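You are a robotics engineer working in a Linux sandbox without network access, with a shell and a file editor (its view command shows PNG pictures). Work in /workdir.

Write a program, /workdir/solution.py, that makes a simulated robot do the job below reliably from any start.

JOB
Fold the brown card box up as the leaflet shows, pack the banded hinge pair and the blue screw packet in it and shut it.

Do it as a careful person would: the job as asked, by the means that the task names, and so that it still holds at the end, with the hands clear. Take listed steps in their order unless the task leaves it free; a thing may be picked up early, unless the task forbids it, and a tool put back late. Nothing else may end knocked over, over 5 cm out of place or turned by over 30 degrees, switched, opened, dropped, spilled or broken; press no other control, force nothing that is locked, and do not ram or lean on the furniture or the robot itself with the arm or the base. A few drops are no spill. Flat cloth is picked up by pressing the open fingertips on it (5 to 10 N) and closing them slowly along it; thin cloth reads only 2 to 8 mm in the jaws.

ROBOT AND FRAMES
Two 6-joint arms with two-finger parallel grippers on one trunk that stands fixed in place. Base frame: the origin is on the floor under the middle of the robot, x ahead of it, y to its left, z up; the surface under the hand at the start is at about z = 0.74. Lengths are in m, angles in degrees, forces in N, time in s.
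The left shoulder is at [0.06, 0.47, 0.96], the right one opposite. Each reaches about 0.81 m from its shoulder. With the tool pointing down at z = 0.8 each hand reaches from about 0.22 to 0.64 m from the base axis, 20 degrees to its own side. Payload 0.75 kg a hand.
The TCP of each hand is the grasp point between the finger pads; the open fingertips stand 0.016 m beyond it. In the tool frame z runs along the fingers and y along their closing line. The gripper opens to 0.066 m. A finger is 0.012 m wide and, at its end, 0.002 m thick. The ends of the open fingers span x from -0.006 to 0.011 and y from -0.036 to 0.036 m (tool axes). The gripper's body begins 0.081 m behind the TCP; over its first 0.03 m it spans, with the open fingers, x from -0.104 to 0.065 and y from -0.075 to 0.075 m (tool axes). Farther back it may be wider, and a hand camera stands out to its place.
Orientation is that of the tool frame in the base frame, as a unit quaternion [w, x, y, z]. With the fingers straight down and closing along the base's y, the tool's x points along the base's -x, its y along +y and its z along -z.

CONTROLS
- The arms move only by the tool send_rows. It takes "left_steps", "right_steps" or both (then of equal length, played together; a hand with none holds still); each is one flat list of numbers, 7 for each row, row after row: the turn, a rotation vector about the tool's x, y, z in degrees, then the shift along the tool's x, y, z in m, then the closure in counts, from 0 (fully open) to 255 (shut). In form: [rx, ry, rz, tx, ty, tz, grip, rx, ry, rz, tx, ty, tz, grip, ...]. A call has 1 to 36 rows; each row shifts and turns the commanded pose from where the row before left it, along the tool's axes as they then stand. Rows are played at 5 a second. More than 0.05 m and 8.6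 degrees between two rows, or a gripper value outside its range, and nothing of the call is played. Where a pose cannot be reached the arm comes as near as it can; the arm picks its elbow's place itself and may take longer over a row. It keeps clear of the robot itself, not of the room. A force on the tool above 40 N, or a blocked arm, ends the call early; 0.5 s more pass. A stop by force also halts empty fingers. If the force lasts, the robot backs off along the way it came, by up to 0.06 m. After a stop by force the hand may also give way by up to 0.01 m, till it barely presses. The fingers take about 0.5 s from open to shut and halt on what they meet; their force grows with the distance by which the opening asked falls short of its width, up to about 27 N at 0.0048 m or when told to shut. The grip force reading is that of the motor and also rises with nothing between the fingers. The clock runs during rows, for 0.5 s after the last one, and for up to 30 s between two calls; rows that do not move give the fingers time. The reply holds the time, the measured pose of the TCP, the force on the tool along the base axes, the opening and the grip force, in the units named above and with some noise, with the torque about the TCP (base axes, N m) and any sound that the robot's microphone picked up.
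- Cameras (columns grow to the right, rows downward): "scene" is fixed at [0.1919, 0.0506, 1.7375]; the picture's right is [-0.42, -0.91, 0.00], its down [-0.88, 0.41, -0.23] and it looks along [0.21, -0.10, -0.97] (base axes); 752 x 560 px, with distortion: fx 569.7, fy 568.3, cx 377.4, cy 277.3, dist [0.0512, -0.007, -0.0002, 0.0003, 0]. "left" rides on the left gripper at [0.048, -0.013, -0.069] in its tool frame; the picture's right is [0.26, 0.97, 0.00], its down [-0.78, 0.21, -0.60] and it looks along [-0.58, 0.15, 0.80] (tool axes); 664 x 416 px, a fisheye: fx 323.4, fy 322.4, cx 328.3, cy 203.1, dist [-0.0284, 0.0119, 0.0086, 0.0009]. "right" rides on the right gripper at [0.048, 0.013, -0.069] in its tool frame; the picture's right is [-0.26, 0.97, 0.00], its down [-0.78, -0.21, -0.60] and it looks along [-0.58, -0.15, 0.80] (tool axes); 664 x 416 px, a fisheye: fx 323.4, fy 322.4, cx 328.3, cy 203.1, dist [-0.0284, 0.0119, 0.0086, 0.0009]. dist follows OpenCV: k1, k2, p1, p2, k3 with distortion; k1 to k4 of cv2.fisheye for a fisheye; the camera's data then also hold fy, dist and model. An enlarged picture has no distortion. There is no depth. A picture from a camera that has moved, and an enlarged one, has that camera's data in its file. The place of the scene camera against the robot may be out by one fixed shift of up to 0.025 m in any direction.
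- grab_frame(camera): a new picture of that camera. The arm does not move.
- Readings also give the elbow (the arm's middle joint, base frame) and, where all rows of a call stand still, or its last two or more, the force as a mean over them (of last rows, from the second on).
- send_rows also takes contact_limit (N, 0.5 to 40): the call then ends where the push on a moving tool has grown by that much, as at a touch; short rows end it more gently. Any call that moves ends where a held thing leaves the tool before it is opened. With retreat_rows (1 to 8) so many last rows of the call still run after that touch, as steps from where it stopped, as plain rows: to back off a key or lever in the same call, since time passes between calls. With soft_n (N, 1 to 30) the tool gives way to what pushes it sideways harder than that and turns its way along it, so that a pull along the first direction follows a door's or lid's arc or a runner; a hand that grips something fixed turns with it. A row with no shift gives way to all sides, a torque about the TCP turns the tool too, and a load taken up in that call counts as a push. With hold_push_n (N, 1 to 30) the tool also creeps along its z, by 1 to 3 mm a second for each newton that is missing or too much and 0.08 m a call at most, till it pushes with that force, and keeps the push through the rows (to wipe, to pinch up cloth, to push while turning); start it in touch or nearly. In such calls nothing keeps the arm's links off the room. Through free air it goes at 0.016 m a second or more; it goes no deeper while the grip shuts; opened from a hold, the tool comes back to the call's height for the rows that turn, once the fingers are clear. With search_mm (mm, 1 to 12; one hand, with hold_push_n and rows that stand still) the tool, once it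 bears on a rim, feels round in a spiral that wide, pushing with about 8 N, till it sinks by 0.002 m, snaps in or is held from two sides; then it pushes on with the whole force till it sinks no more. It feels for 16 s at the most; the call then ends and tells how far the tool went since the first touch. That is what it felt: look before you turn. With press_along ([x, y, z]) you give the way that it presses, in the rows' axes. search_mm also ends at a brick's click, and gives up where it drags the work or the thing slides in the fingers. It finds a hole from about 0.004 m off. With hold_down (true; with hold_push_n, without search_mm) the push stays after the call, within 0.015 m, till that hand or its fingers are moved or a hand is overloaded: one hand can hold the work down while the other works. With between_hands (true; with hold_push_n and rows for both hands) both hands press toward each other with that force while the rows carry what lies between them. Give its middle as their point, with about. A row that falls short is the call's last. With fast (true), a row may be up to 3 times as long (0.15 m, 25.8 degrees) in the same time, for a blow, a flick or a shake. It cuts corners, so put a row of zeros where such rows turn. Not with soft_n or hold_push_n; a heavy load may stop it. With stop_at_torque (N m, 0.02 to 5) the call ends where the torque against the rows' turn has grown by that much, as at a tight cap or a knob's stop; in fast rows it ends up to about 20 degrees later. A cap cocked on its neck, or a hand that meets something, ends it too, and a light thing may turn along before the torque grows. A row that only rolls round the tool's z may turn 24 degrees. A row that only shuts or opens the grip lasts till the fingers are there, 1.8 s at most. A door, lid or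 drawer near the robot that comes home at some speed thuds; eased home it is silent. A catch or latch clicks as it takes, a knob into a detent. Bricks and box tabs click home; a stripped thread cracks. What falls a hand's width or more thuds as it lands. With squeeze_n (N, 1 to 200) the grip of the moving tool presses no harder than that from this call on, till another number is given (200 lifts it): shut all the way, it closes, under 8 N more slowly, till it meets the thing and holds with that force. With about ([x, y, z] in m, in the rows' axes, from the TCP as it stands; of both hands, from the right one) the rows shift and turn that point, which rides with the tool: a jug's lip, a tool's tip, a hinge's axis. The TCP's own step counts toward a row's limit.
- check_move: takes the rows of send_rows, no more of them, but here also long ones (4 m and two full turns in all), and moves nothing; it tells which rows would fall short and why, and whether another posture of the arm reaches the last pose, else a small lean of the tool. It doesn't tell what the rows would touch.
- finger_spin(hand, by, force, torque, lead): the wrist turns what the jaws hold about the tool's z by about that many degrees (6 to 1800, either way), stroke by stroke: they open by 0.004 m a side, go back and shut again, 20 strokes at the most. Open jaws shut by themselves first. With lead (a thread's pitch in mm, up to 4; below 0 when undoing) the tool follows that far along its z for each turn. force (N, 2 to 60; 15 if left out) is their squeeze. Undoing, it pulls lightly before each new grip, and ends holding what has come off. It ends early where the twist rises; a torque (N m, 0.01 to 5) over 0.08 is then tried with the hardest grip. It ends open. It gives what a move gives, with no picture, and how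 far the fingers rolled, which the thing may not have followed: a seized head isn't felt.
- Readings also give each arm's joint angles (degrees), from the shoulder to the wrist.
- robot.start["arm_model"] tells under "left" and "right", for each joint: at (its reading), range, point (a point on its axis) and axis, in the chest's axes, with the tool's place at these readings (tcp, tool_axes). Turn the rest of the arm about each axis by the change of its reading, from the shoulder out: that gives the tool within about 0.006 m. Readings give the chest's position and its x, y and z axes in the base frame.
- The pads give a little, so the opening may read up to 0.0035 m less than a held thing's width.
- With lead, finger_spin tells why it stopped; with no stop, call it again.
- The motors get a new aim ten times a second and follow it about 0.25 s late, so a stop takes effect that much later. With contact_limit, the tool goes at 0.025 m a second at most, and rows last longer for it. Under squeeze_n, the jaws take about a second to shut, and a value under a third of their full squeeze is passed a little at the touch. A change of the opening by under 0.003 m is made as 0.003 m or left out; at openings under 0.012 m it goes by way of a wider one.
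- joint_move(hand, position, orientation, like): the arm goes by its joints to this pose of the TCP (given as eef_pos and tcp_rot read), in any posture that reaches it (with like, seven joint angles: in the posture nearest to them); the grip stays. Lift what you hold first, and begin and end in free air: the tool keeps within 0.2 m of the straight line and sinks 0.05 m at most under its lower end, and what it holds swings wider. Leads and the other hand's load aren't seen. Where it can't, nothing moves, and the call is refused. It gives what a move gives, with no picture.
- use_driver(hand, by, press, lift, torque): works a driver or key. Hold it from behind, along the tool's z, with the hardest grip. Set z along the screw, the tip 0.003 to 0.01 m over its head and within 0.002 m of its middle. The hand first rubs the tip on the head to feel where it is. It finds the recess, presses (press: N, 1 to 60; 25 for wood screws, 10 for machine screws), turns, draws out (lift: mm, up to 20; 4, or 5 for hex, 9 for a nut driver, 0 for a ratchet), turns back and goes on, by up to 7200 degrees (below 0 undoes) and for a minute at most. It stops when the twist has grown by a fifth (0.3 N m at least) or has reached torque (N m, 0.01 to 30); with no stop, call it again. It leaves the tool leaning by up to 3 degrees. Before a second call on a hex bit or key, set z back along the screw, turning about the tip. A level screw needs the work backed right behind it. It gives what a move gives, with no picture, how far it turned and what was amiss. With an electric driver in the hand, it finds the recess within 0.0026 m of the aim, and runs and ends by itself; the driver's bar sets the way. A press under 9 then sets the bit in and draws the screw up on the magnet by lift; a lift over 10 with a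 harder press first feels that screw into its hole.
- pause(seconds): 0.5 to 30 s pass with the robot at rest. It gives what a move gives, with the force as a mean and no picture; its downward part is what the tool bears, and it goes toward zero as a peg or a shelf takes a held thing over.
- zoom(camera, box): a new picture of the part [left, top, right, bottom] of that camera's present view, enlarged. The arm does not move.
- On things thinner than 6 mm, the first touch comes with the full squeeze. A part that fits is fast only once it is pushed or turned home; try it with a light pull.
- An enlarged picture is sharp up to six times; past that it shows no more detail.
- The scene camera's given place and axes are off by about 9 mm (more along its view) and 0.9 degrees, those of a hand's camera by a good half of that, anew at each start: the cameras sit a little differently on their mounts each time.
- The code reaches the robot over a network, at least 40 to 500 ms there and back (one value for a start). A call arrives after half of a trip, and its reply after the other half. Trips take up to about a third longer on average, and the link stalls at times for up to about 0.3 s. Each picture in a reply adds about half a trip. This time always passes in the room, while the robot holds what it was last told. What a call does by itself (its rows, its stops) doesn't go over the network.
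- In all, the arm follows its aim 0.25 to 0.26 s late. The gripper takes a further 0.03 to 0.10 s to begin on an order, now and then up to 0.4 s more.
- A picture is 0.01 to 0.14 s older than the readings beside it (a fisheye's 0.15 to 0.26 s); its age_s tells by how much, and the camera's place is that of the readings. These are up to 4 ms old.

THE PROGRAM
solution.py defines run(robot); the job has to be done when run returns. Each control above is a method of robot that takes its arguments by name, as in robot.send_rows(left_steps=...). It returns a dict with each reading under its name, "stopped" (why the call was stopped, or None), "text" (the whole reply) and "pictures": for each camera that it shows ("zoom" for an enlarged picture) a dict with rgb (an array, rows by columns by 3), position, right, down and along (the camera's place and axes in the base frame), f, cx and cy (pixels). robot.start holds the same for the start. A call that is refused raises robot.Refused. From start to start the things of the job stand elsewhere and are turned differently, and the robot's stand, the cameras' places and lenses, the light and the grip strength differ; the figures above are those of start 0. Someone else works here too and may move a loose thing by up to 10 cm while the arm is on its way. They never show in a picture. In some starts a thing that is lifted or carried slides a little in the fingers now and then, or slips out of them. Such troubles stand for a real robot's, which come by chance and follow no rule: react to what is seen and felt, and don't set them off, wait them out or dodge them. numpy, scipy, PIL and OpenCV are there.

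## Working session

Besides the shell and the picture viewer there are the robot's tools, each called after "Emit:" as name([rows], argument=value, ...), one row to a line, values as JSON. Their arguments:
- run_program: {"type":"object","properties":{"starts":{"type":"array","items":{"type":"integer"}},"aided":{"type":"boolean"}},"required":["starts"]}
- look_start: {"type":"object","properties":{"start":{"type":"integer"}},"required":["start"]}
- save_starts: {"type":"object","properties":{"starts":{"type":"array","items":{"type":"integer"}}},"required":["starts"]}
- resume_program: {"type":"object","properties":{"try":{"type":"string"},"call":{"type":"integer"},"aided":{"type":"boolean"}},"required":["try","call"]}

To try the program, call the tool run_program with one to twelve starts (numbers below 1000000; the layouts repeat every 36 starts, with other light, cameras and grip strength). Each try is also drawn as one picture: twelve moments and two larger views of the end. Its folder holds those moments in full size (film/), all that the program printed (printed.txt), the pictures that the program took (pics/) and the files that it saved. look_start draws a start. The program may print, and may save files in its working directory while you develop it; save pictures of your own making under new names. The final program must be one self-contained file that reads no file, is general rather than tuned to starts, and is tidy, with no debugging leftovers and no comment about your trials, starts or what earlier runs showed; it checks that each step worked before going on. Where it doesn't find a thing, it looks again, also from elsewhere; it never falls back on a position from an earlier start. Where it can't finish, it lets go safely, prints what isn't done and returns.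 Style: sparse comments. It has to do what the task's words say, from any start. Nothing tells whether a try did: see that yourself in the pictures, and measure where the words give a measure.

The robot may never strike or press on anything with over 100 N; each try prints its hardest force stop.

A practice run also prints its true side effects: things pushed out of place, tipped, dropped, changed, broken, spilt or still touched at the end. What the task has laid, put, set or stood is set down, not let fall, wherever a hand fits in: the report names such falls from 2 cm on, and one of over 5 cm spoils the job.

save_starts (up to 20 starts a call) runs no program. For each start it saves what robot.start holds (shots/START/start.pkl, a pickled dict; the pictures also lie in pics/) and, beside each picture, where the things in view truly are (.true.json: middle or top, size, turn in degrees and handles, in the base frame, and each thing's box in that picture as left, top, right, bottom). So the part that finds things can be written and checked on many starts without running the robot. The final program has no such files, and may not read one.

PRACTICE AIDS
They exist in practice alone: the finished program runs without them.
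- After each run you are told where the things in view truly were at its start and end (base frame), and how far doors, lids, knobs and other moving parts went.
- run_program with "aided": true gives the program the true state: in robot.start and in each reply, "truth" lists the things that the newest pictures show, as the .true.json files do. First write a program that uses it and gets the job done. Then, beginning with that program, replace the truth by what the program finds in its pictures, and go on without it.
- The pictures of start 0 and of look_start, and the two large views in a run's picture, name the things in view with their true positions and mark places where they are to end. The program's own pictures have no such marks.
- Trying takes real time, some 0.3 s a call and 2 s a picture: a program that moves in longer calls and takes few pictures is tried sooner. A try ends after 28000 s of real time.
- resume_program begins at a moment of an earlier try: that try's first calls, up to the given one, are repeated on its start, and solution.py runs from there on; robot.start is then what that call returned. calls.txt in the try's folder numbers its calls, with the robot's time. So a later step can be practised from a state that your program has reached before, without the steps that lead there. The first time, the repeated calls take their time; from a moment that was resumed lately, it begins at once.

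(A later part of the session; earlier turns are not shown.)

View /tmp/a.png

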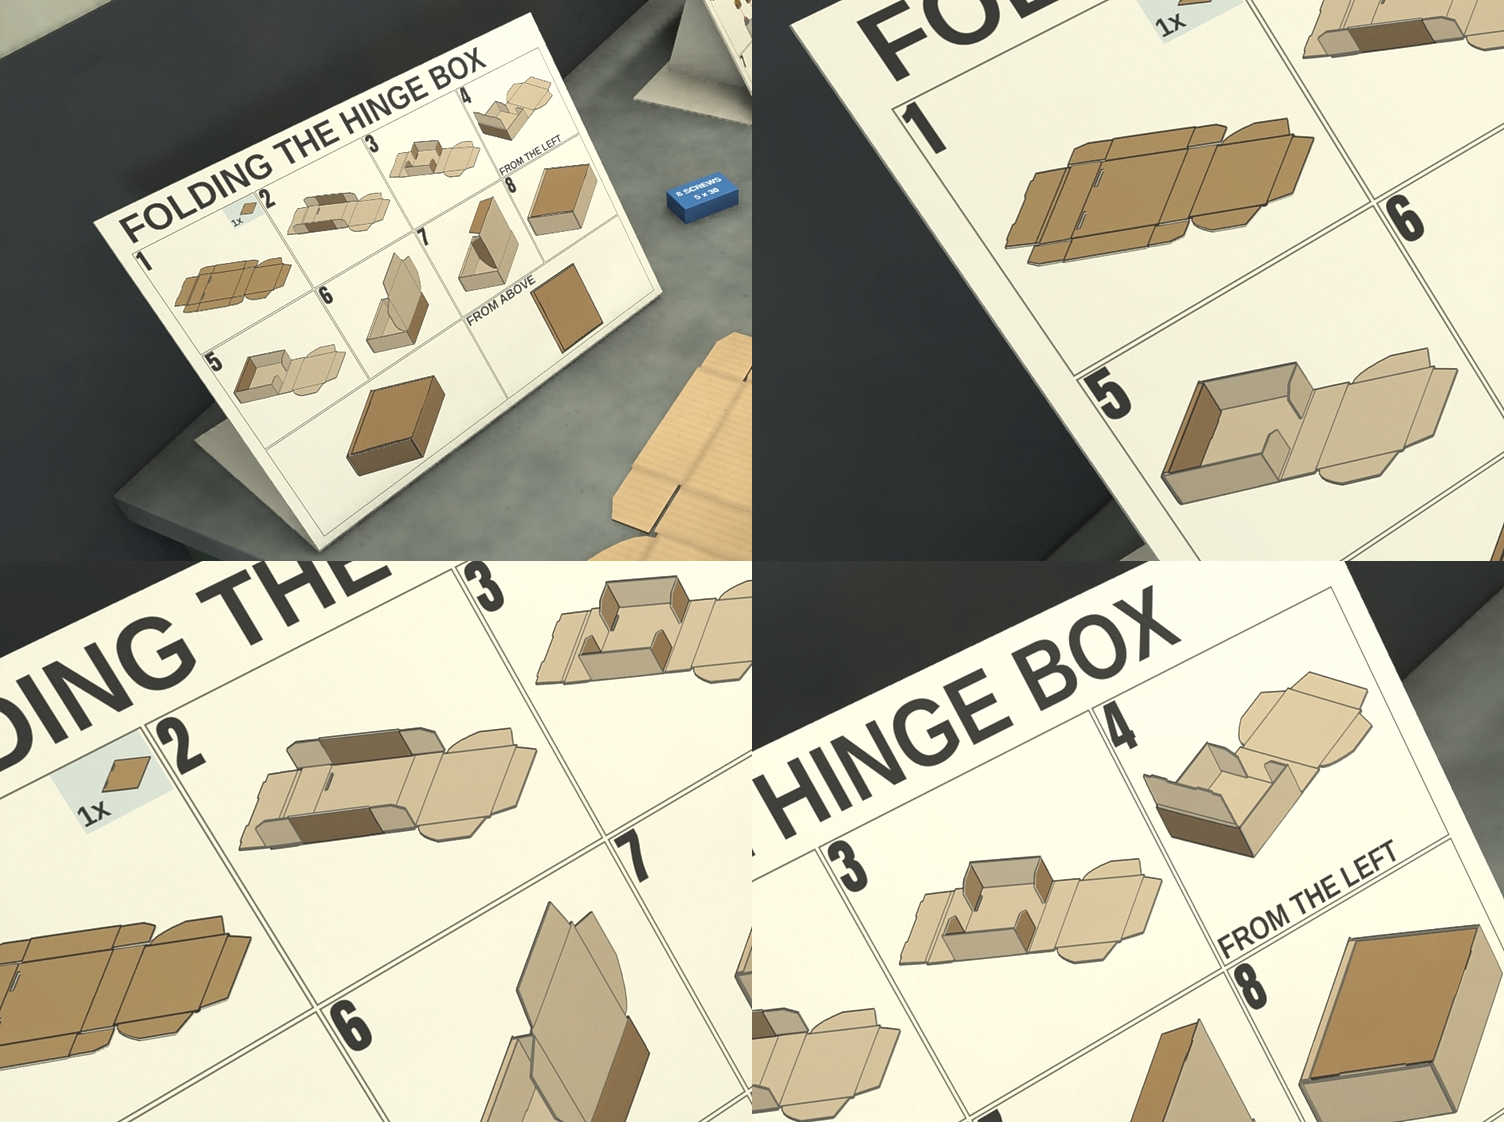

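View /tmp/b.png

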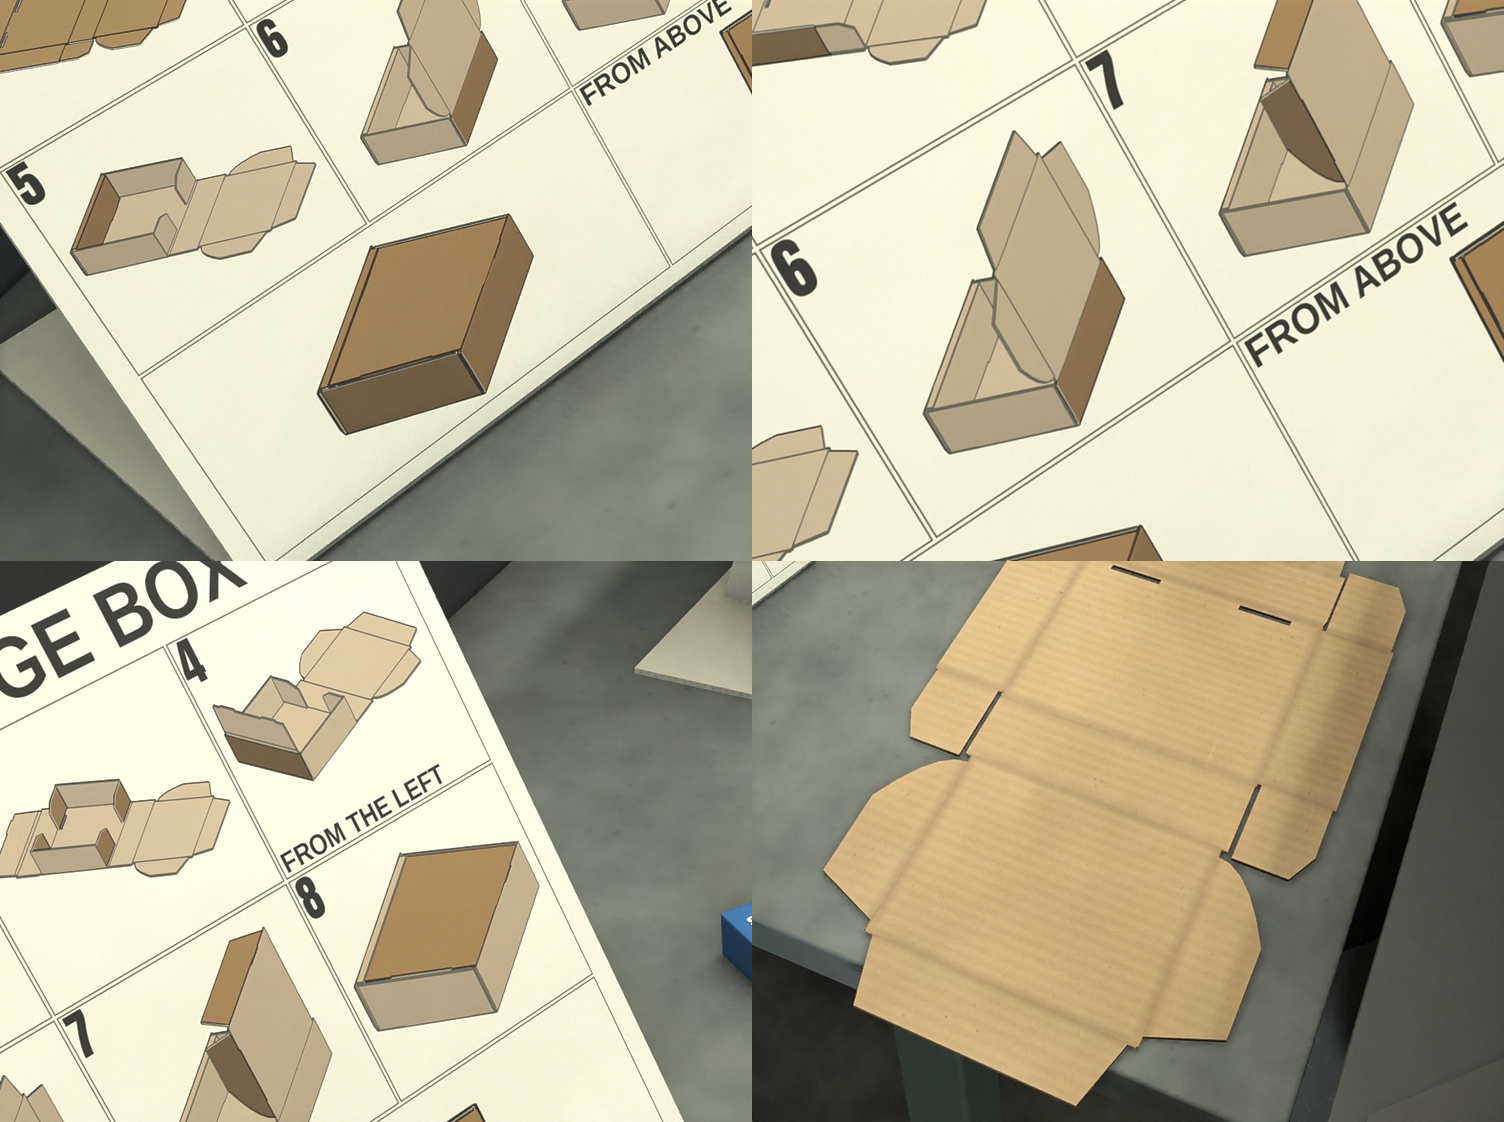

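```bash
cd /workdir; python3 - <<'E'
import json,glob,numpy as np
from collections import defaultdict
P=defaultdict(list)
for i in range(36):
    T={}
    for c in ['scene','left','right']:
        for t in json.load(open(f'/workdir/shots/{i}/pics/000_{c}.true.json'))['things']:
            T[t['name']]=t
    if i>=20: print(i,[ (n[:12],T[n].get('centre'),T[n].get('yaw')) for n in ['brown card box','banded hinge pair','blue screw packet'] if n in T])
    b=T['brown card box'];c=np.array(b['centre']);a=np.radians(b['yaw'])
    R=np.array([[np.cos(a),-np.sin(a),0],[np.sin(a),np.cos(a),0],[0,0,1]])
    for n,t in T.items():
        if n.startswith('brown') and 'pivot' in t:
            P[n].append(np.r_[R.T@(t['centre']-c),R.T@(t['pivot']-c),R.T@np.array(t['axis']), R.T@(t['handles'][0]-c) if 'handles' in t else [0,0,0]])
    if 'brown card box inside' in T: P['inside'].append(np.r_[R.T@(T['brown card box inside']['top']-c),np.zeros(9)])
np.set_printoptions(precision=1,suppress=True,linewidth=200)
for n,v in P.items():
    print(f'{n:35s}',len(v),np.mean(v,0)*np.r_[[1000]*6,[1]*3,[1000]*3], np.max(np.std(v,0))*1000)
names=set()
for f in glob.glob('shots/*/pics/*.true.json'):
    for t in json.load(open(f))['things']: names.add(t['name'])
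print(names)
E
python3 -c "
import cv2,numpy as np
ims=[cv2.resize(cv2.imread(f'shots/{i}/pics/000_scene.png'),(501,373),interpolation=cv2.INTER_AREA) for i in range(36)]
for k in range(3):
    s=ims[k*12:k*12+12]
    for j,m in enumerate(s): cv2.putText(m,str(k*12+j),(5,25),0,0.8,(0,255,255),2)
    cv2.imwrite(f'/tmp/m{k}.png',np.vstack([np.hstack(s[r*4:r*4+4]) for r in range(3)]))
"
```

```text
20 [('brown card b', [0.41, 0.052, 0.741], -34.0), ('banded hinge', [0.339, -0.197, 0.749], -122.0), ('blue screw p', [0.616, -0.124, 0.751], -180.0)]
21 [('brown card b', [0.385, 0.063, 0.741], 21.0), ('banded hinge', [0.395, -0.208, 0.749], 56.0), ('blue screw p', [0.574, -0.1, 0.751], 62.0)]
22 [('brown card b', [0.367, 0.087, 0.741], -29.0), ('banded hinge', [0.302, -0.236, 0.749], 130.0), ('blue screw p', [0.636, -0.22, 0.751], 28.0)]
23 [('brown card b', [0.41, 0.141, 0.741], 32.0), ('banded hinge', [0.35, -0.189, 0.749], -33.0), ('blue screw p', [0.552, -0.152, 0.751], 17.0)]
24 [('brown card b', [0.448, 0.073, 0.741], 36.0), ('banded hinge', [0.318, -0.144, 0.749], 166.0), ('blue screw p', [0.586, -0.177, 0.751], 170.0)]
25 [('brown card b', [0.354, 0.162, 0.741], 1.0), ('banded hinge', [0.326, -0.119, 0.749], -51.0), ('blue screw p', [0.49, -0.056, 0.751], 145.0)]
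26 [('brown card b', [0.408, 0.163, 0.741], -37.0), ('banded hinge', [0.373, -0.064, 0.749], 170.0), ('blue screw p', [0.497, -0.116, 0.751], 2.0)]
27 [('brown card b', [0.423, 0.286, 0.741], -9.0), ('banded hinge', [0.354, -0.014, 0.749], 120.0), ('blue screw p', [0.511, -0.075, 0.751], 29.0)]
28 [('brown card b', [0.384, 0.073, 0.741], 14.0), ('banded hinge', [0.418, -0.193, 0.749], -124.0), ('blue screw p', [0.531, -0.117, 0.751], 57.0)]
29 [('brown card b', [0.429, 0.18, 0.741], -2.0), ('banded hinge', [0.362, -0.092, 0.749], 96.0), ('blue screw p', [0.49, -0.106, 0.751], 77.0)]
30 [('brown card b', [0.441, 0.088, 0.741], -15.0), ('banded hinge', [0.335, -0.25, 0.749], -150.0), ('blue screw p', [0.554, -0.116, 0.751], 135.0)]
31 [('brown card b', [0.303, 0.281, 0.741], 17.0), ('banded hinge', [0.512, -0.091, 0.749], -127.0), ('blue screw p', [0.379, -0.063, 0.751], -82.0)]
32 [('brown card b', [0.396, 0.185, 0.741], 23.0), ('banded hinge', [0.372, -0.084, 0.749], -11.0), ('blue screw p', [0.604, -0.105, 0.751], 156.0)]
33 [('brown card b', [0.399, 0.129, 0.741], -17.0), ('banded hinge', [0.374, -0.119, 0.749], 165.0), ('blue screw p', [0.618, -0.204, 0.751], -18.0)]
34 [('brown card b', [0.331, 0.178, 0.741], -20.0), ('banded hinge', [0.422, -0.087, 0.749], 45.0), ('blue screw p', [0.591, -0.163, 0.751], -65.0)]
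35 [('brown card b', [0.513, 0.232, 0.741], 20.0), ('banded hinge', [0.328, -0.039, 0.749], 76.0), ('blue screw p', [0.548, -0.044, 0.751], 100.0)]
brown card box back wall            31 [-0.1 96.8  0.  -0.  71.6  0.   1.  -0.   0.   0.   0.   0. ] 6.406582608312026
brown card box left back ear        31 [-111.6   96.3    0.  -112.3   68.2    0.     1.    -0.     0.  -101.6  117.7    0. ] 6.396595267340089
brown card box left side            32 [-111.7   -0.2    0.   -86.5   -0.1    0.     0.     1.     0.     0.     0.     0. ] 6.2213070683963805
brown card box lid                  21 [ -0.2 188.4   0.   -0.3 121.6   0.    1.    0.    0.    0.    0.    0. ] 6.208009488493296
brown card box left lid wing        17 [-101.2  191.2    0.   -82.3  188.3    0.    -0.     1.     0.  -116.2  203.1    0. ] 6.710344871824588
brown card box front wall           28 [ -0.1 -96.8   0.    0.  -71.6   0.   -1.   -0.    0.    0.    0.    0. ] 6.236366776890492
brown card box right back ear       17 [111.2  96.3   0.  112.1  68.3   0.    1.   -0.    0.  107.1 117.8   0. ] 6.548625013912964
brown card box left front ear       27 [-111.5  -97.5    0.  -112.3  -68.3    0.    -1.    -0.     0.  -101.4 -120.3    0. ] 6.574099882160819
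brown card box right side           19 [111.5   0.2   0.   86.3   0.1   0.    0.   -1.    0.    0.    0.    0. ] 6.354816893662852
brown card box wall top             25 [   0.1 -125.1    0.     0.1 -121.7    0.    -1.    -0.     0.     0.     0.     0. ] 6.4215892543998825
inside                              36 [-0.   1.7  2.   0.   0.   0.   0.   0.   0.   0.   0.   0. ] 0.47694773379308936
brown card box inner wall           22 [   0.1 -153.1    0.     0.1 -128.3    0.    -1.     0.     0.     0.2 -169.7    0. ] 6.620307041535492
brown card box right front ear      9 [ 111.4  -97.2    0.   112.4  -67.8    0.    -1.    -0.     0.   107.5 -119.9    0. ] 5.816719382687398
brown card box lid flap             5 [  0.2 275.    0.    0.2 254.5   0.    1.   -0.    0.    0.1 288.7   0. ] 5.951349296160922
brown card box right lid wing       7 [100.5 191.5   0.   81.6 188.6   0.    0.   -1.    0.  115.5 203.3   0. ] 5.576347924477004
{'brown card box left side', 'brown card box lid', 'twin barrel', 'brass finial', 'brass tension collar', 'brown card box left back ear', 'brown card box lid flap', 'brown card box right back ear', 'brown card box right front ear', 'lugged wing', 'brown card box wall top', 'banded hinge pair', 'brown card box inner wall', 'brown card box left front ear', 'brown card box right side', 'parts board', 'blue screw packet', 'black coil spring', 'brown card box right lid wing', 'brown card box front wall', 'brown card box left lid wing', 'brown card box inside', 'brown card box', 'leaflet', 'brown card box back wall', 'steel rod'}
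```

View /tmp/m1.png

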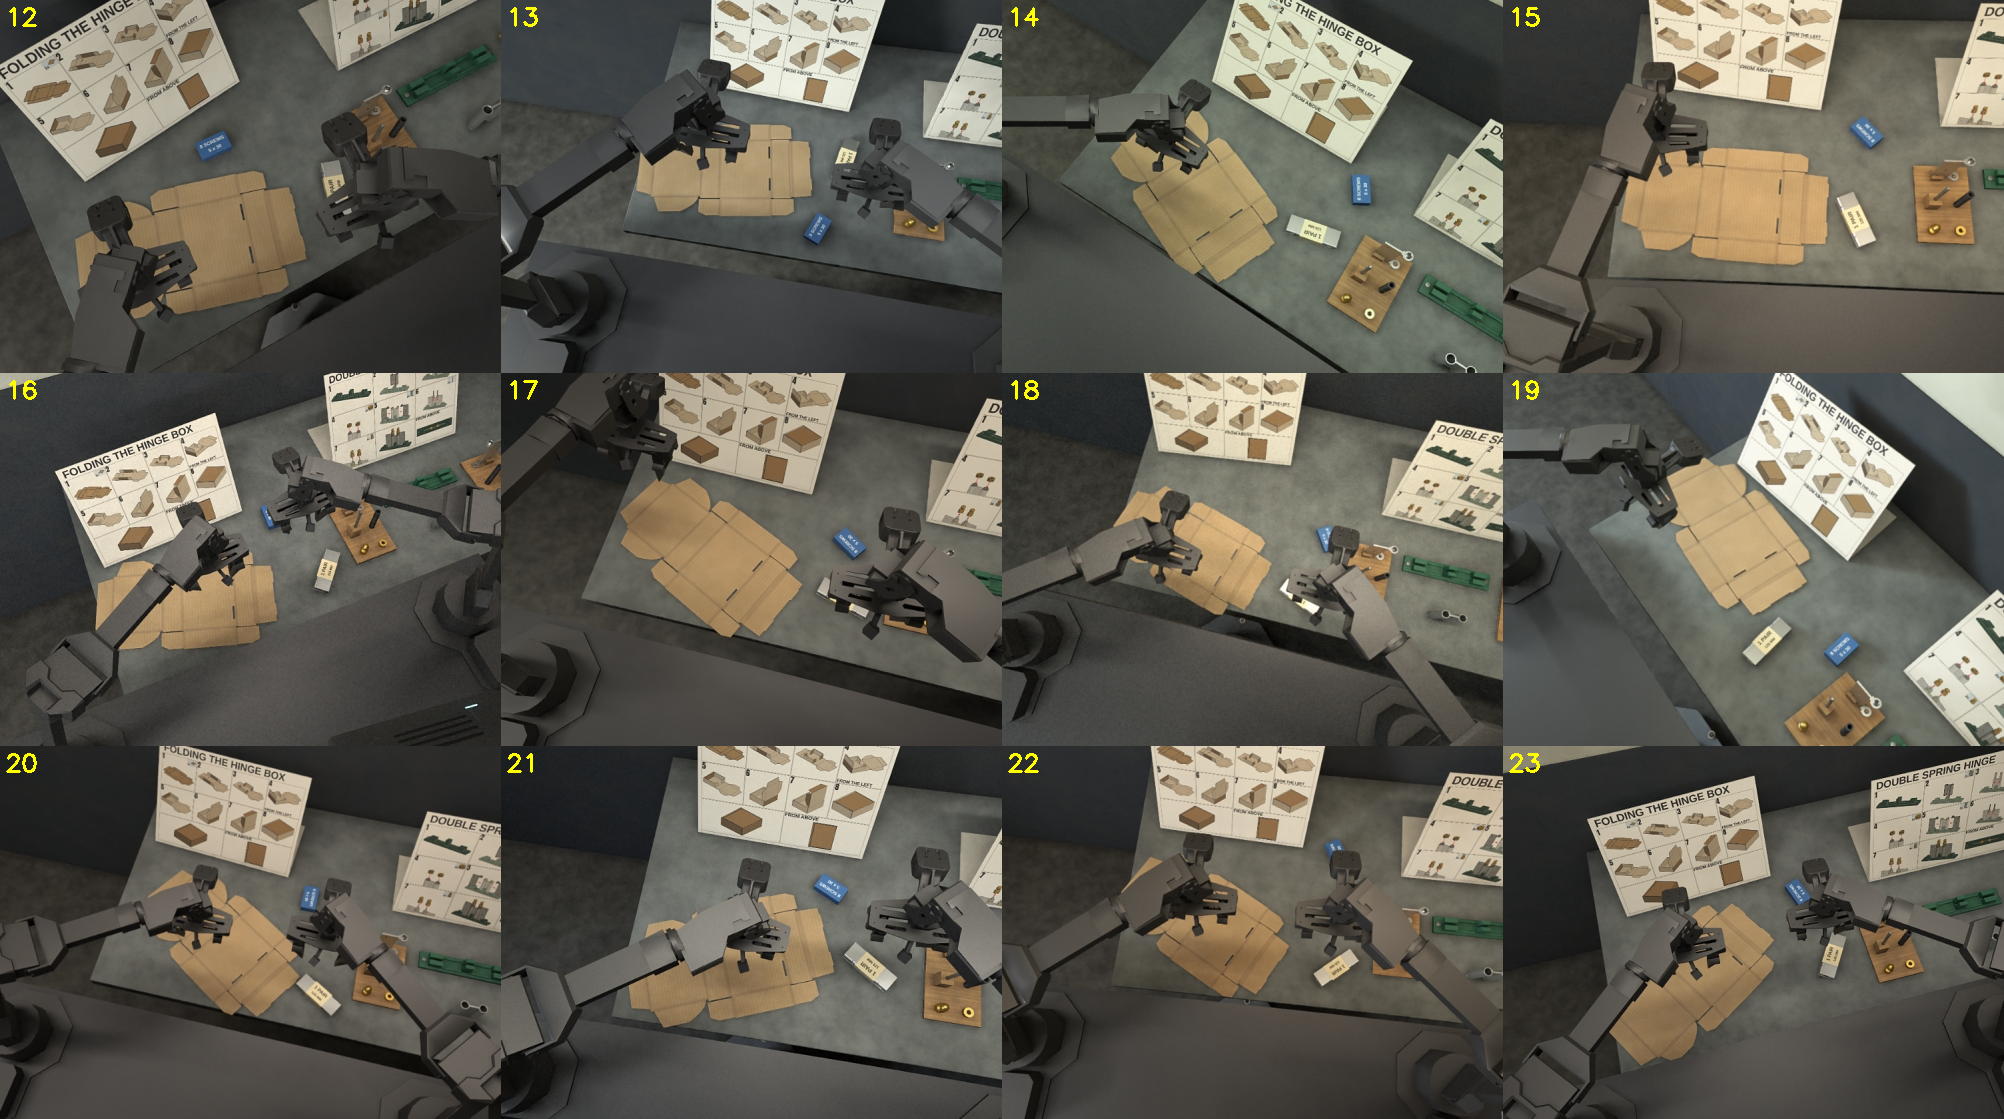

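View /tmp/m2.png

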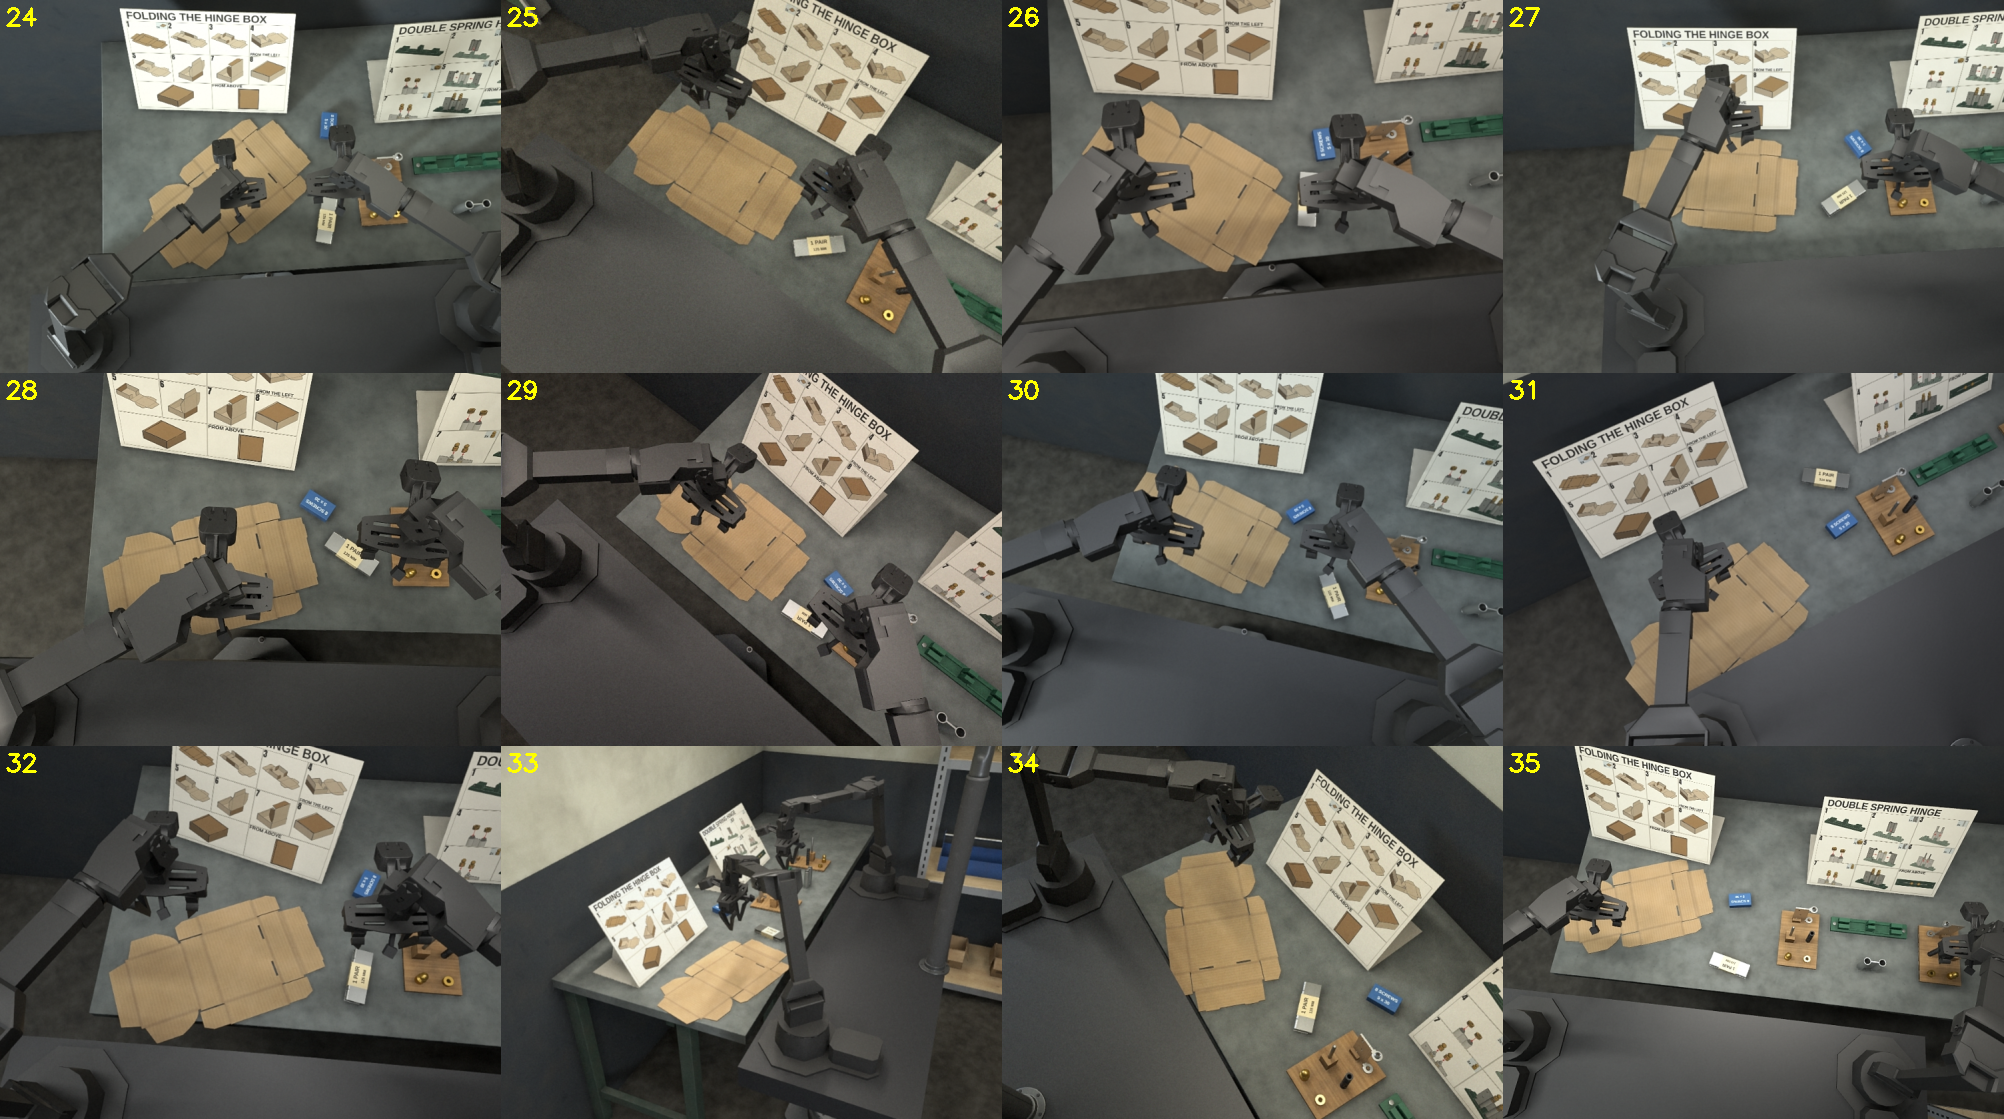

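```bash
cd /workdir; pip list 2>/dev/null | head -50; which gcc g++ cc; cat > solution.py <<'E'
import numpy as np, os, time
from scipy.spatial.transform import Rotation as Rot
np.set_printoptions(precision=4,suppress=True,linewidth=200)
def pose(r,h):
    q=r[h+'_tcp_rot']; return np.array(r[h+'_eef_pos']),Rot.from_quat([q[1],q[2],q[3],q[0]]).as_matrix()
def rows(p0,R0,p1,R1,g,n):
    out=[];rv=Rot.from_matrix(R0.T@R1).as_rotvec()/n;R=R0
    for i in range(n):
        out+=list(np.degrees(rv))+list(R.T@(p1-p0)/n)+[g];R=R@Rot.from_rotvec(rv).as_matrix()
    return [float(x) for x in out]
D=np.diag([-1.,1,-1])
def run(robot):
    print(os.getcwd(),os.listdir('.'))
    r=robot.start
    p,R=pose(r,'left')
    def go(p1,R1,g=0,n=12,**k):
        nonlocal p,R
        t=time.time()
        r=robot.send_rows(left_steps=rows(p,R,np.array(p1),R1,g,n),**k);p,R=np.array(p1),R1
        a,B=pose(r,'left')
        print('cmd',p,'err',(a-p)*1000,np.degrees(Rot.from_matrix(B@R.T).as_rotvec()),r['left_wrist_force'],r['t'],list(r['pictures']),'truth' in r,time.time()-t)
        return r
    r=go([0.4,0.2,0.9],D)
    print(r['text']);print(r.keys())
    for i in range(3): r=go([0.4,0.2,0.9],D,n=2)
    print(r['text'])
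    for i in range(5): r=go([0.4,0.2,0.9-0.002*(i+1)],D,n=1)
    for i in range(5): r=go([0.4+0.002*(i+1),0.2,0.89],D,n=1)
    for i in range(5): r=go([0.41,0.2,0.89+0.002*(i+1)],D,n=1)
    def look():
        r=robot.grab_frame(camera='scene');c=r['pictures']['scene']
        d=p-R[:,2]*0.06-c['position'];u=c['cx']+c['f']*d@c['right']/(d@c['along']);v=c['cy']+c['f']*d@c['down']/(d@c['along'])
        robot.zoom(camera='scene',box=[int(u-120),int(v-90),int(u+120),int(v+90)])
        r=robot.grab_frame(camera='left');print(r['text'],r.keys())
    look()
    r=go([0.4,0.2,0.9],Rot.from_euler('z',-70,degrees=True).as_matrix()@D,g=255,n=14)
    look()
    r=go([0.4,0.2,0.9],Rot.from_euler('x',-50,degrees=True).as_matrix()@D,g=255,n=14)
    look()
    r=go([0.4,0.2,0.9],Rot.from_euler('x',-50,degrees=True).as_matrix()@Rot.from_euler('z',-90,degrees=True).as_matrix()@D,g=0,n=14)
    look()
    print(robot.check_move(left_steps=[0,0,0,0,0,0.5,0]))
    print(robot.pause(seconds=0.5))
E
```

```text
which: no gcc in (/usr/local/sbin:/usr/local/bin:/usr/sbin:/usr/bin:/sbin:/bin)
which: no g++ in (/usr/local/sbin:/usr/local/bin:/usr/sbin:/usr/bin:/sbin:/bin)
which: no cc in (/usr/local/sbin:/usr/local/bin:/usr/sbin:/usr/bin:/sbin:/bin)
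```

Emit:
run_program(starts=[1], aided=true)

```text
start 1: the program ran to its end; ended at 38 s after 36 calls; force stops 0; side effects: none; picture: runs/004_start1/film.png
truly, at the start (base frame, m): brown card box middle [0.356, 0.138, 0.741], turned -1.0 degrees; banded hinge pair middle [0.424, -0.186, 0.749], turned 54.0 degrees; brown card box inside top [0.356, 0.14, 0.743], turned -1.0 degrees; blue screw packet middle [0.598, -0.18, 0.751], turned -124.0 degrees; steel rod middle [0.387, -0.318, 0.809], turned -90.0 degrees; brass finial middle [0.324, -0.318, 0.769], turned -90.0 degrees; lugged wing middle [0.455, -0.354, 0.805], turned 90.0 degrees; black coil spring middle [0.387, -0.378, 0.791], turned -90.0 degrees; parts board middle [0.389, -0.348, 0.765], turned -90.0 degrees; brass tension collar middle [0.324, -0.378, 0.755], turned -90.0 degrees; brown card box inner wall middle [0.354, -0.015, 0.741], turned to -0.0 degrees (shut 90.0, open 0.0); brown card box wall top middle [0.354, 0.013, 0.741], turned to -0.0 degrees (shut 90.0, open 0.0); brown card box front wall middle [0.355, 0.041, 0.741], turned to -0.0 degrees (shut 90.0, open 0.0); brown card box left side middle [0.245, 0.14, 0.741], turned to -0.0 degrees (shut 90.0, open 0.0); brown card box left front ear middle [0.243, 0.042, 0.741], turned to -0.0 degrees (shut 90.0, open 0.0); brown card box right front ear middle [0.466, 0.039, 0.741], turned to -0.0 degrees (shut 90.0, open 0.0)
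truly, at the end (base frame, m): brown card box middle [0.356, 0.138, 0.741], turned -1.0 degrees; banded hinge pair middle [0.424, -0.186, 0.749], turned 54.0 degrees; brown card box inside top [0.356, 0.14, 0.743], turned -1.0 degrees; blue screw packet middle [0.598, -0.18, 0.751], turned -124.0 degrees; brown card box back wall middle [0.358, 0.235, 0.741], turned to -0.0 degrees (shut 90.0, open 0.0); brown card box right back ear middle [0.469, 0.232, 0.741], turned to 0.0 degrees (shut 90.0, open 0.0); brown card box right side middle [0.468, 0.136, 0.741], turned to -0.0 degrees (shut 90.0, open 0.0); steel rod middle [0.387, -0.318, 0.809], turned -90.0 degrees; brown card box lid middle [0.36, 0.326, 0.741], turned to -0.0 degrees (shut 90.0, open 0.0); brown card box right lid wing middle [0.46, 0.327, 0.741], turned to 0.0 degrees (shut 90.0, open 0.0); brown card box left back ear middle [0.247, 0.236, 0.741], turned to 0.0 degrees (shut 90.0, open 0.0); brown card box front wall middle [0.355, 0.041, 0.741], turned to -0.0 degrees (shut 90.0, open 0.0); brown card box left side middle [0.245, 0.14, 0.741], turned to -0.0 degrees (shut 90.0, open 0.0); brown card box right front ear middle [0.466, 0.039, 0.741], turned to -0.0 degrees (shut 90.0, open 0.0); brass finial middle [0.324, -0.318, 0.769], turned -90.0 degrees; lugged wing middle [0.455, -0.354, 0.805], turned 90.0 degrees
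truly, parts that move: brown card box inner wall turns from 90 (shut) to 0 (open) degrees: -0 at the start, -0 to -0 on the way, -0 at the end; brown card box wall top turns from 90 (shut) to 0 (open) degrees: -0 at the start, -0 to -0 on the way, -0 at the end; brown card box front wall turns from 90 (shut) to 0 (open) degrees: -0 at the start, -0 to -0 on the way, -0 at the end; brown card box left side turns from 90 (shut) to 0 (open) degrees: -0 at the start, -0 to -0 on the way, -0 at the end; brown card box left front ear turns from 90 (shut) to 0 (open) degrees: -0 at the start, -0 to -0 on the way, -0 at the end; brown card box right front ear turns from 90 (shut) to 0 (open) degrees: -0 at the start, -0 to -0 on the way, -0 at the end; brown card box back wall turns from 90 (shut) to 0 (open) degrees: -0 at the start, -0 to -0 on the way, -0 at the end; brown card box right back ear turns from 90 (shut) to 0 (open) degrees: 0 at the start, 0 to 0 on the way, 0 at the end
'top': [0.356, 0.14, 0.743], 'size': [0.146, 0.106], 'yaw': -1.0}, {'name': 'blue screw packet', 'centre': [0.598, -0.18, 0.751], 'size': [0.072, 0.042, 0.022], 'yaw': -124.0, 'tilt': 0, 'foot_top_z': [0.74, 0.762]}, {'name': 'brown card box back wall', 'centre': [0.358, 0.235, 0.741], 'moves': 'turns', 'axis': [1.0, -0.02, 0.0], 'pivot': [0.358, 0.209, 0.741], 'now': -0.0, 'shut_open': [90.0, 0.0]}, {'name': 'brown card box right back ear', 'centre': [0.469, 0.232, 0.741], 'handles': [[0.466, 0.254, 0.741]], 'moves': 'turns', 'axis': [1.0, -0.02, 0.0], 'pivot': [0.47, 0.204, 0.741], 'now': 0.0, 'shut_open': [90.0, 0.0]}, {'name': 'brown card box right side', 'centre': [0.468, 0.136, 0.741], 'moves': 'turns', 'axis': [-0.02, -1.0, 0.0], 'pivot': [0.443, 0.136, 0.741], 'now': -0.0, 'shut_open':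 [90.0, 0.0]}, {'name': 'steel rod', 'centre': [0.387, -0.318, 0.809], 'size': [0.008, 0.008, 0.118], 'yaw': -90.0, 'tilt': 0, 'foot_top_z': [0.75, 0.868]}, {'name': 'brown card box lid', 'centre': [0.36, 0.326, 0.741], 'moves': 'turns', 'axis': [1.0, -0.02, 0.0], 'pivot': [0.358, 0.259, 0.741], 'now': -0.0, 'shut_open': [90.0, 0.0]}, {'name': 'brown card box right lid wing', 'centre': [0.46, 0.327, 0.741], 'handles': [[0.476, 0.339, 0.741]], 'moves': 'turns', 'axis': [-0.02, -1.0, 0.0], 'pivot': [0.442, 0.325, 0.741], 'now': 0.0, 'shut_open': [90.0, 0.0]}, {'name': 'brown card box left back ear', 'centre': [0.247, 0.236, 0.741], 'handles': [[0.257, 0.257, 0.741]], 'moves': 'turns', 'axis': [1.0, -0.02, 0.0], 'pivot': [0.245, 0.208, 0.741], 'now': 0.0, 'shut_open': [90.0, 0.0]}, {'name': 'brown card box front wall', 'centre': [0.355, 0.041, 0.741], 'moves': 'turns', 'axis': [-1.0, 0.02, 0.0], 'pivot': [0.355, 0.066, 0.741], 'now': -0.0, 'shut_open': [90.0, 0.0]}, {'name': 'brown card box left side', 'centre': [0.245, 0.14, 0.741], 'moves': 'turns', 'axis': [0.02, 1.0, 0.0], 'pivot': [0.27, 0.139, 0.741], 'now': -0.0, 'shut_open': [90.0, 0.0]}, {'name': 'brown card box right front ear', 'centre': [0.466, 0.039, 0.741], 'handles': [[0.462, 0.016, 0.741]], 'moves': 'turns', 'axis': [-1.0, 0.02, 0.0], 'pivot': [0.468, 0.068, 0.741], 'now': -0.0, 'shut_open': [90.0, 0.0]}, {'name': 'brass finial', 'centre': [0.324, -0.318, 0.769], 'size': [0.022, 0.022, 0.038], 'yaw': -90.0, 'tilt': 0, 'foot_top_z': [0.75, 0.788]}, {'name': 'lugged wing', 'centre': [0.455, -0.354, 0.805], 'size': [0.066, 0.022, 0.109], 'yaw': 90.0, 'tilt': 0, 'foot_top_z': [0.75, 0.859]}], 'pictures': {}}
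```

```bash
cd /workdir; cut -c1-700 runs/004_start1/printed.txt; ls runs/004_start1/pics runs/004_start1; python3 -c "
import cv2,numpy as np,glob
f=sorted(glob.glob('runs/004_start1/pics/*zoom*.png'))
ims=[cv2.imread(x)[:560] for x in f]
cv2.imwrite('/tmp/a.png',np.vstack([np.hstack(ims[0:2]),np.hstack(ims[2:4])]))
"; python3 -c "
import pkgutil;print([m.name for m in pkgutil.iter_modules() if 'site-packages' in str(m.module_finder.path)])"
```

```text
/workdir/runs/004_start1 ['.link', 'solution.py', 'printed.txt', 'pics']
cmd [0.4 0.2 0.9] err [ 1.2 -1.4  7.9] [-0.6875 -0.3438  0.3438] [0.2, -0.1, 1.4] 3.1 [] True 1.4377081394195557
t: 3.1
left_eef_pos: [0.4012, 0.1986, 0.9079]
left_tcp_rot: [0.003, -0.003, 1.0, -0.006]
left_wrist_force: [0.2, -0.1, 1.4]
left_moment: [0.09, 0.09, 0.0]
left_grip_width: 0.066
left_gripper_force: 0.0
left_joint angles: [38.3, 19.6, 0.0, 93.0, 0.4, 66.8, 38.3]
left_elbow: [0.183, 0.373, 1.223]
right_eef_pos: [0.3715, -0.1917, 0.9707]
right_tcp_rot: [-0.004, -0.001, 1.0, -0.005]
right_wrist_force: [0.5, -0.4, 0.1]
right_moment: [-0.01, -0.01, 0.04]
right_grip_width: 0.066
right_gripper_force: 0.0
right_joint angles: [41.8, 13.5, 0.0, 89.5, 0.0, 77.8, 41.7]
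right_elbow: [0.1549, -0.385, 1.238]
left joints allow a turn about the tool's z of: [210.0, -130.0]
chest position: [0.0001, -0.0, 0.9599]
chest axes: [[1.0, 0.0, 0.0], [0.0, 1.0, 0.0], [0.0, 0.0, 1.0]]
dict_keys(['stopped', 'text', 't', 'left_eef_pos', 'left_tcp_rot', 'left_wrist_force', 'left_moment', 'left_grip_width', 'left_gripper_force', 'left_joint angles', 'left_elbow', 'right_eef_pos', 'right_tcp_rot', 'right_wrist_force', 'right_moment', 'right_grip_width', 'right_gripper_force', 'right_joint angles', 'right_elbow', "left joints allow a turn about the tool's z of", 'chest position', 'chest axes', 'truth', 'pictures'])
cmd [0.4 0.2 0.9] err [ 1.7 -1.   7.2] [-0.6875 -0.3438  0.2292] [-0.1, -0.4, 1.6] 4.3 [] True 0.616431713104248
cmd [0.4 0.2 0.9] err [ 1.6 -0.9  6.9] [-0.6875 -0.2292  0.3438] [-0.3, 0.7, 1.1] 5.4 [] True 0.7477560043334961
cmd [0.4 0.2 0.9] err [ 1.3 -0.7  6.3] [-0.6875 -0.2292  0.3438] [0.1, -0.9, 1.0] 6.5 [] True 0.9542901515960693
t: 6.5
left_eef_pos: [0.4013, 0.1993, 0.9063]
left_tcp_rot: [0.002, -0.003, 1.0, -0.006]
left_wrist_force: [0.1, -0.9, 1.0]
left_mean force: [0.13, -0.73, 1.27]
left_moment: [0.09, 0.05, -0.01]
left_grip_width: 0.066
left_gripper_force: 0.0
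left_joint angles: [38.2, 19.7, 0.0, 93.1, 0.5, 66.7, 38.2]
left_elbow: [0.183, 0.3731, 1.222]
right_eef_pos: [0.3714, -0.1917, 0.9707]
right_tcp_rot: [-0.004, -0.001, 1.0, -0.005]
right_wrist_force: [0.1, -0.1, -0.3]
right_mean force: [0.01, 0.17, -0.12]
right_moment: [0.07, -0.04, -0.01]
right_grip_width: 0.066
right_gripper_force: 0.0
right_joint angles: [41.8, 13.5, 0.0, 89.5, 0.0, 77.8, 41.7]
right_elbow: [0.1549, -0.385, 1.238]
left joints allow a turn about the tool's z of: [210.0, -130.0]
chest position: [0.0001, -0.0, 0.9599]
chest axes: [[1.0, 0.0, 0.0], [0.0, 1.0, 0.0], [0.0, 0.0, 1.0]]
cmd [0.4   0.2   0.898] err [ 1.8 -1.   6.7] [-0.6875 -0.2292  0.3438] [1.0, 0.2, 1.7] 7.5 [] True 0.44042062759399414
cmd [0.4   0.2   0.896] err [ 2.3 -1.4  7. ] [-0.6875 -0.3438  0.3438] [0.6, -0.9, 1.1] 8.5 [] True 0.47878575325012207
cmd [0.4   0.2   0.894] err [ 2.3 -1.4  6.7] [-0.8021 -0.3438  0.3438] [1.7, -0.7, 2.8] 9.4 [] True 0.43836045265197754
cmd [0.4   0.2   0.892] err [ 1.9 -1.5  7.3] [-0.8021 -0.3438  0.3438] [1.9, 0.0, 1.4] 10.3 [] True 0.44377851486206055
cmd [0.4  0.2  0.89] err [ 2.  -1.1  6.5] [-0.8021 -0.3438  0.3438] [0.1, -0.6, 1.7] 11.3 [] True 0.42823243141174316
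cmd [0.402 0.2   0.89 ] err [-0.6 -0.9  4.6] [-0.573  -0.1146  0.3438] [-1.6, 0.4, -0.3] 12.2 [] True 0.9731762409210205
cmd [0.404 0.2   0.89 ] err [-2.2 -0.3  2.3] [-0.4584  0.1146  0.2292] [-3.1, 3.0, 0.3] 13.2 [] True 0.4668772220611572
cmd [0.406 0.2   0.89 ] err [-1.7 -0.7  1.6] [-0.4584  0.1146  0.2292] [-4.0, 2.9, -0.5] 14.1 [] True 0.45737481117248535
cmd [0.408 0.2   0.89 ] err [-1.9 -0.9  2.1] [-0.4584  0.1146  0.2292] [-4.7, 2.2, 0.0] 15.0 [] True 0.4241313934326172
cmd [0.41 0.2  0.89] err [-2.2 -1.   1.5] [-0.4584  0.1146  0.2292] [-4.3, 4.5, -0.6] 16.0 [] True 0.5526995658874512
cmd [0.41  0.2   0.892] err [-2.2 -0.6 -0.1] [-0.4584  0.2292  0.2292] [-4.0, 2.7, -0.4] 17.0 [] True 0.4477570056915283
cmd [0.41  0.2   0.894] err [-2.3 -0.4 -1.2] [-0.3438  0.3438  0.2292] [-3.0, 2.2, -0.9] 18.0 [] True 0.8964505195617676
cmd [0.41  0.2   0.896] err [-2.3 -0.1 -2.5] [-0.2292  0.4584  0.2292] [-2.9, 2.2, -1.0] 18.9 [] True 0.5442054271697998
cmd [0.41  0.2   0.898] err [-1.3 -1.1 -2.4] [-0.3438  0.3438  0.2292] [-2.6, 2.7, -1.3] 19.9 [] True 0.586615800857544
cmd [0.41 0.2  0.9 ] err [-1.8 -0.7 -4.2] [-0.1146  0.573   0.2292] [-2.3, 1.3, -1.4] 20.8 [] True 0.6499912738800049
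taken dict_keys(['stopped', 'text', 'taken', 'truth', 'pictures'])
cmd [0.4 0.2 0.9] err [ 1.1 -0.8 -9.4] [0.3756 1.1358 0.3633] [3.6, -3.2, -0.6] 25.4 [] True 1.8975427150726318
taken dict_keys(['stopped', 'text', 'taken', 'truth', 'pictures'])
cmd [0.4 0.2 0.9] err [-0.9 -2.3 -7.5] [-0.3107  1.3503 -0.6296] [4.5, -1.9, -1.1] 30.0 [] True 2.149592876434326
taken dict_keys(['stopped', 'text', 'taken', 'truth', 'pictures'])
cmd [0.4 0.2 0.9] err [-0.7 -1.2 -6.9] [-0.4109  1.5523  0.26  ] [1.9, -1.7, -1.7] 34.8 [] True 2.0186843872070312
taken dict_keys(['stopped', 'text', 'taken', 'truth', 'pictures'])
{'stopped': None, 'text': 'left hand would fall short: row 1 (row 1: joint 2 at its end (1 is at the shoulder); short by 0.139 m and 0.0 degrees; no clear posture reaches the last pose from here)', 'left hand would fall short': 'row 1 (row 1: joint 2 at its end (1 is at the shoulder); short by 0.139 m and 0.0 degrees; no clear posture reaches the last pose from here)', 'truth': [{'name': 'brown card box', 'centre': [0.356, 0.138, 0.741], 'size': [0.173, 0.143, 0.003], 'yaw': -1.0, 'tilt': 0, 'foot_top_z': [0.74, 0.743]}, {'name': 'banded hinge pair', 'centre': [0.424, -0.186, 0.749], 'size': [0.123, 0.043, 0.018], 'yaw': 54.0, 'tilt': 0, 'foot_top_z': [0.74, 0.758]}, {'name': 'brown card box
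{'stopped': None, 'text': 't: 37.4\nleft_eef_pos: [0.3991, 0.1989, 0.8934]\nleft_tcp_rot: [0.293, 0.636, 0.644, -0.308]\nleft_wrist_force: [1.9, -0.9, -1.3]\nleft_mean force: [2.18, -0.9, -1.56]\nleft_moment: [0.0, -0.01, 0.03]\nleft_grip_width: 0.0655\nleft_gripper_force: 0.1\nleft_joint angles: [18.9, 17.2, 0.0, 116.8, 68.0, 52.2, -118.1]\nleft_elbow: [0.1981, 0.423, 1.229]\nright_eef_pos: [0.3715, -0.1916, 0.971]\nright_tcp_rot: [-0.004, 0.0, 1.0, -0.004]\nright_wrist_force: [-0.5, -0.9, 0.0]\nright_mean force: [-0.73, -0.56, -0.45]\nright_moment: [0.01, -0.03, 0.0]\nright_grip_width: 0.066\nright_gripper_force: 0.0\nright_joint angles: [41.8, 13.5, 0.0, 89.4, 0.1, 77.8, 41.7]\nright_elbo
runs/004_start1:
calls.txt
film
film.png
pics
printed.txt
solution.py

runs/004_start1/pics:
000_left.json
000_left.png
000_right.json
000_right.png
000_scene.json
000_scene.png
023_scene.json
023_scene.png
024_zoom.json
024_zoom.png
025_left.json
025_left.png
027_scene.json
027_scene.png
028_zoom.json
028_zoom.png
029_left.json
029_left.png
031_scene.json
031_scene.png
032_zoom.json
032_zoom.png
033_left.json
033_left.png
035_scene.json
035_scene.png
036_zoom.json
036_zoom.png
037_left.json
037_left.png
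['OpenGL', 'PIL', 'absl', 'etils', 'fsspec', 'glfw', 'importlib_resources', 'mujoco', 'numpy', 'scipy', 'typing_extensions', 'zipp']
```

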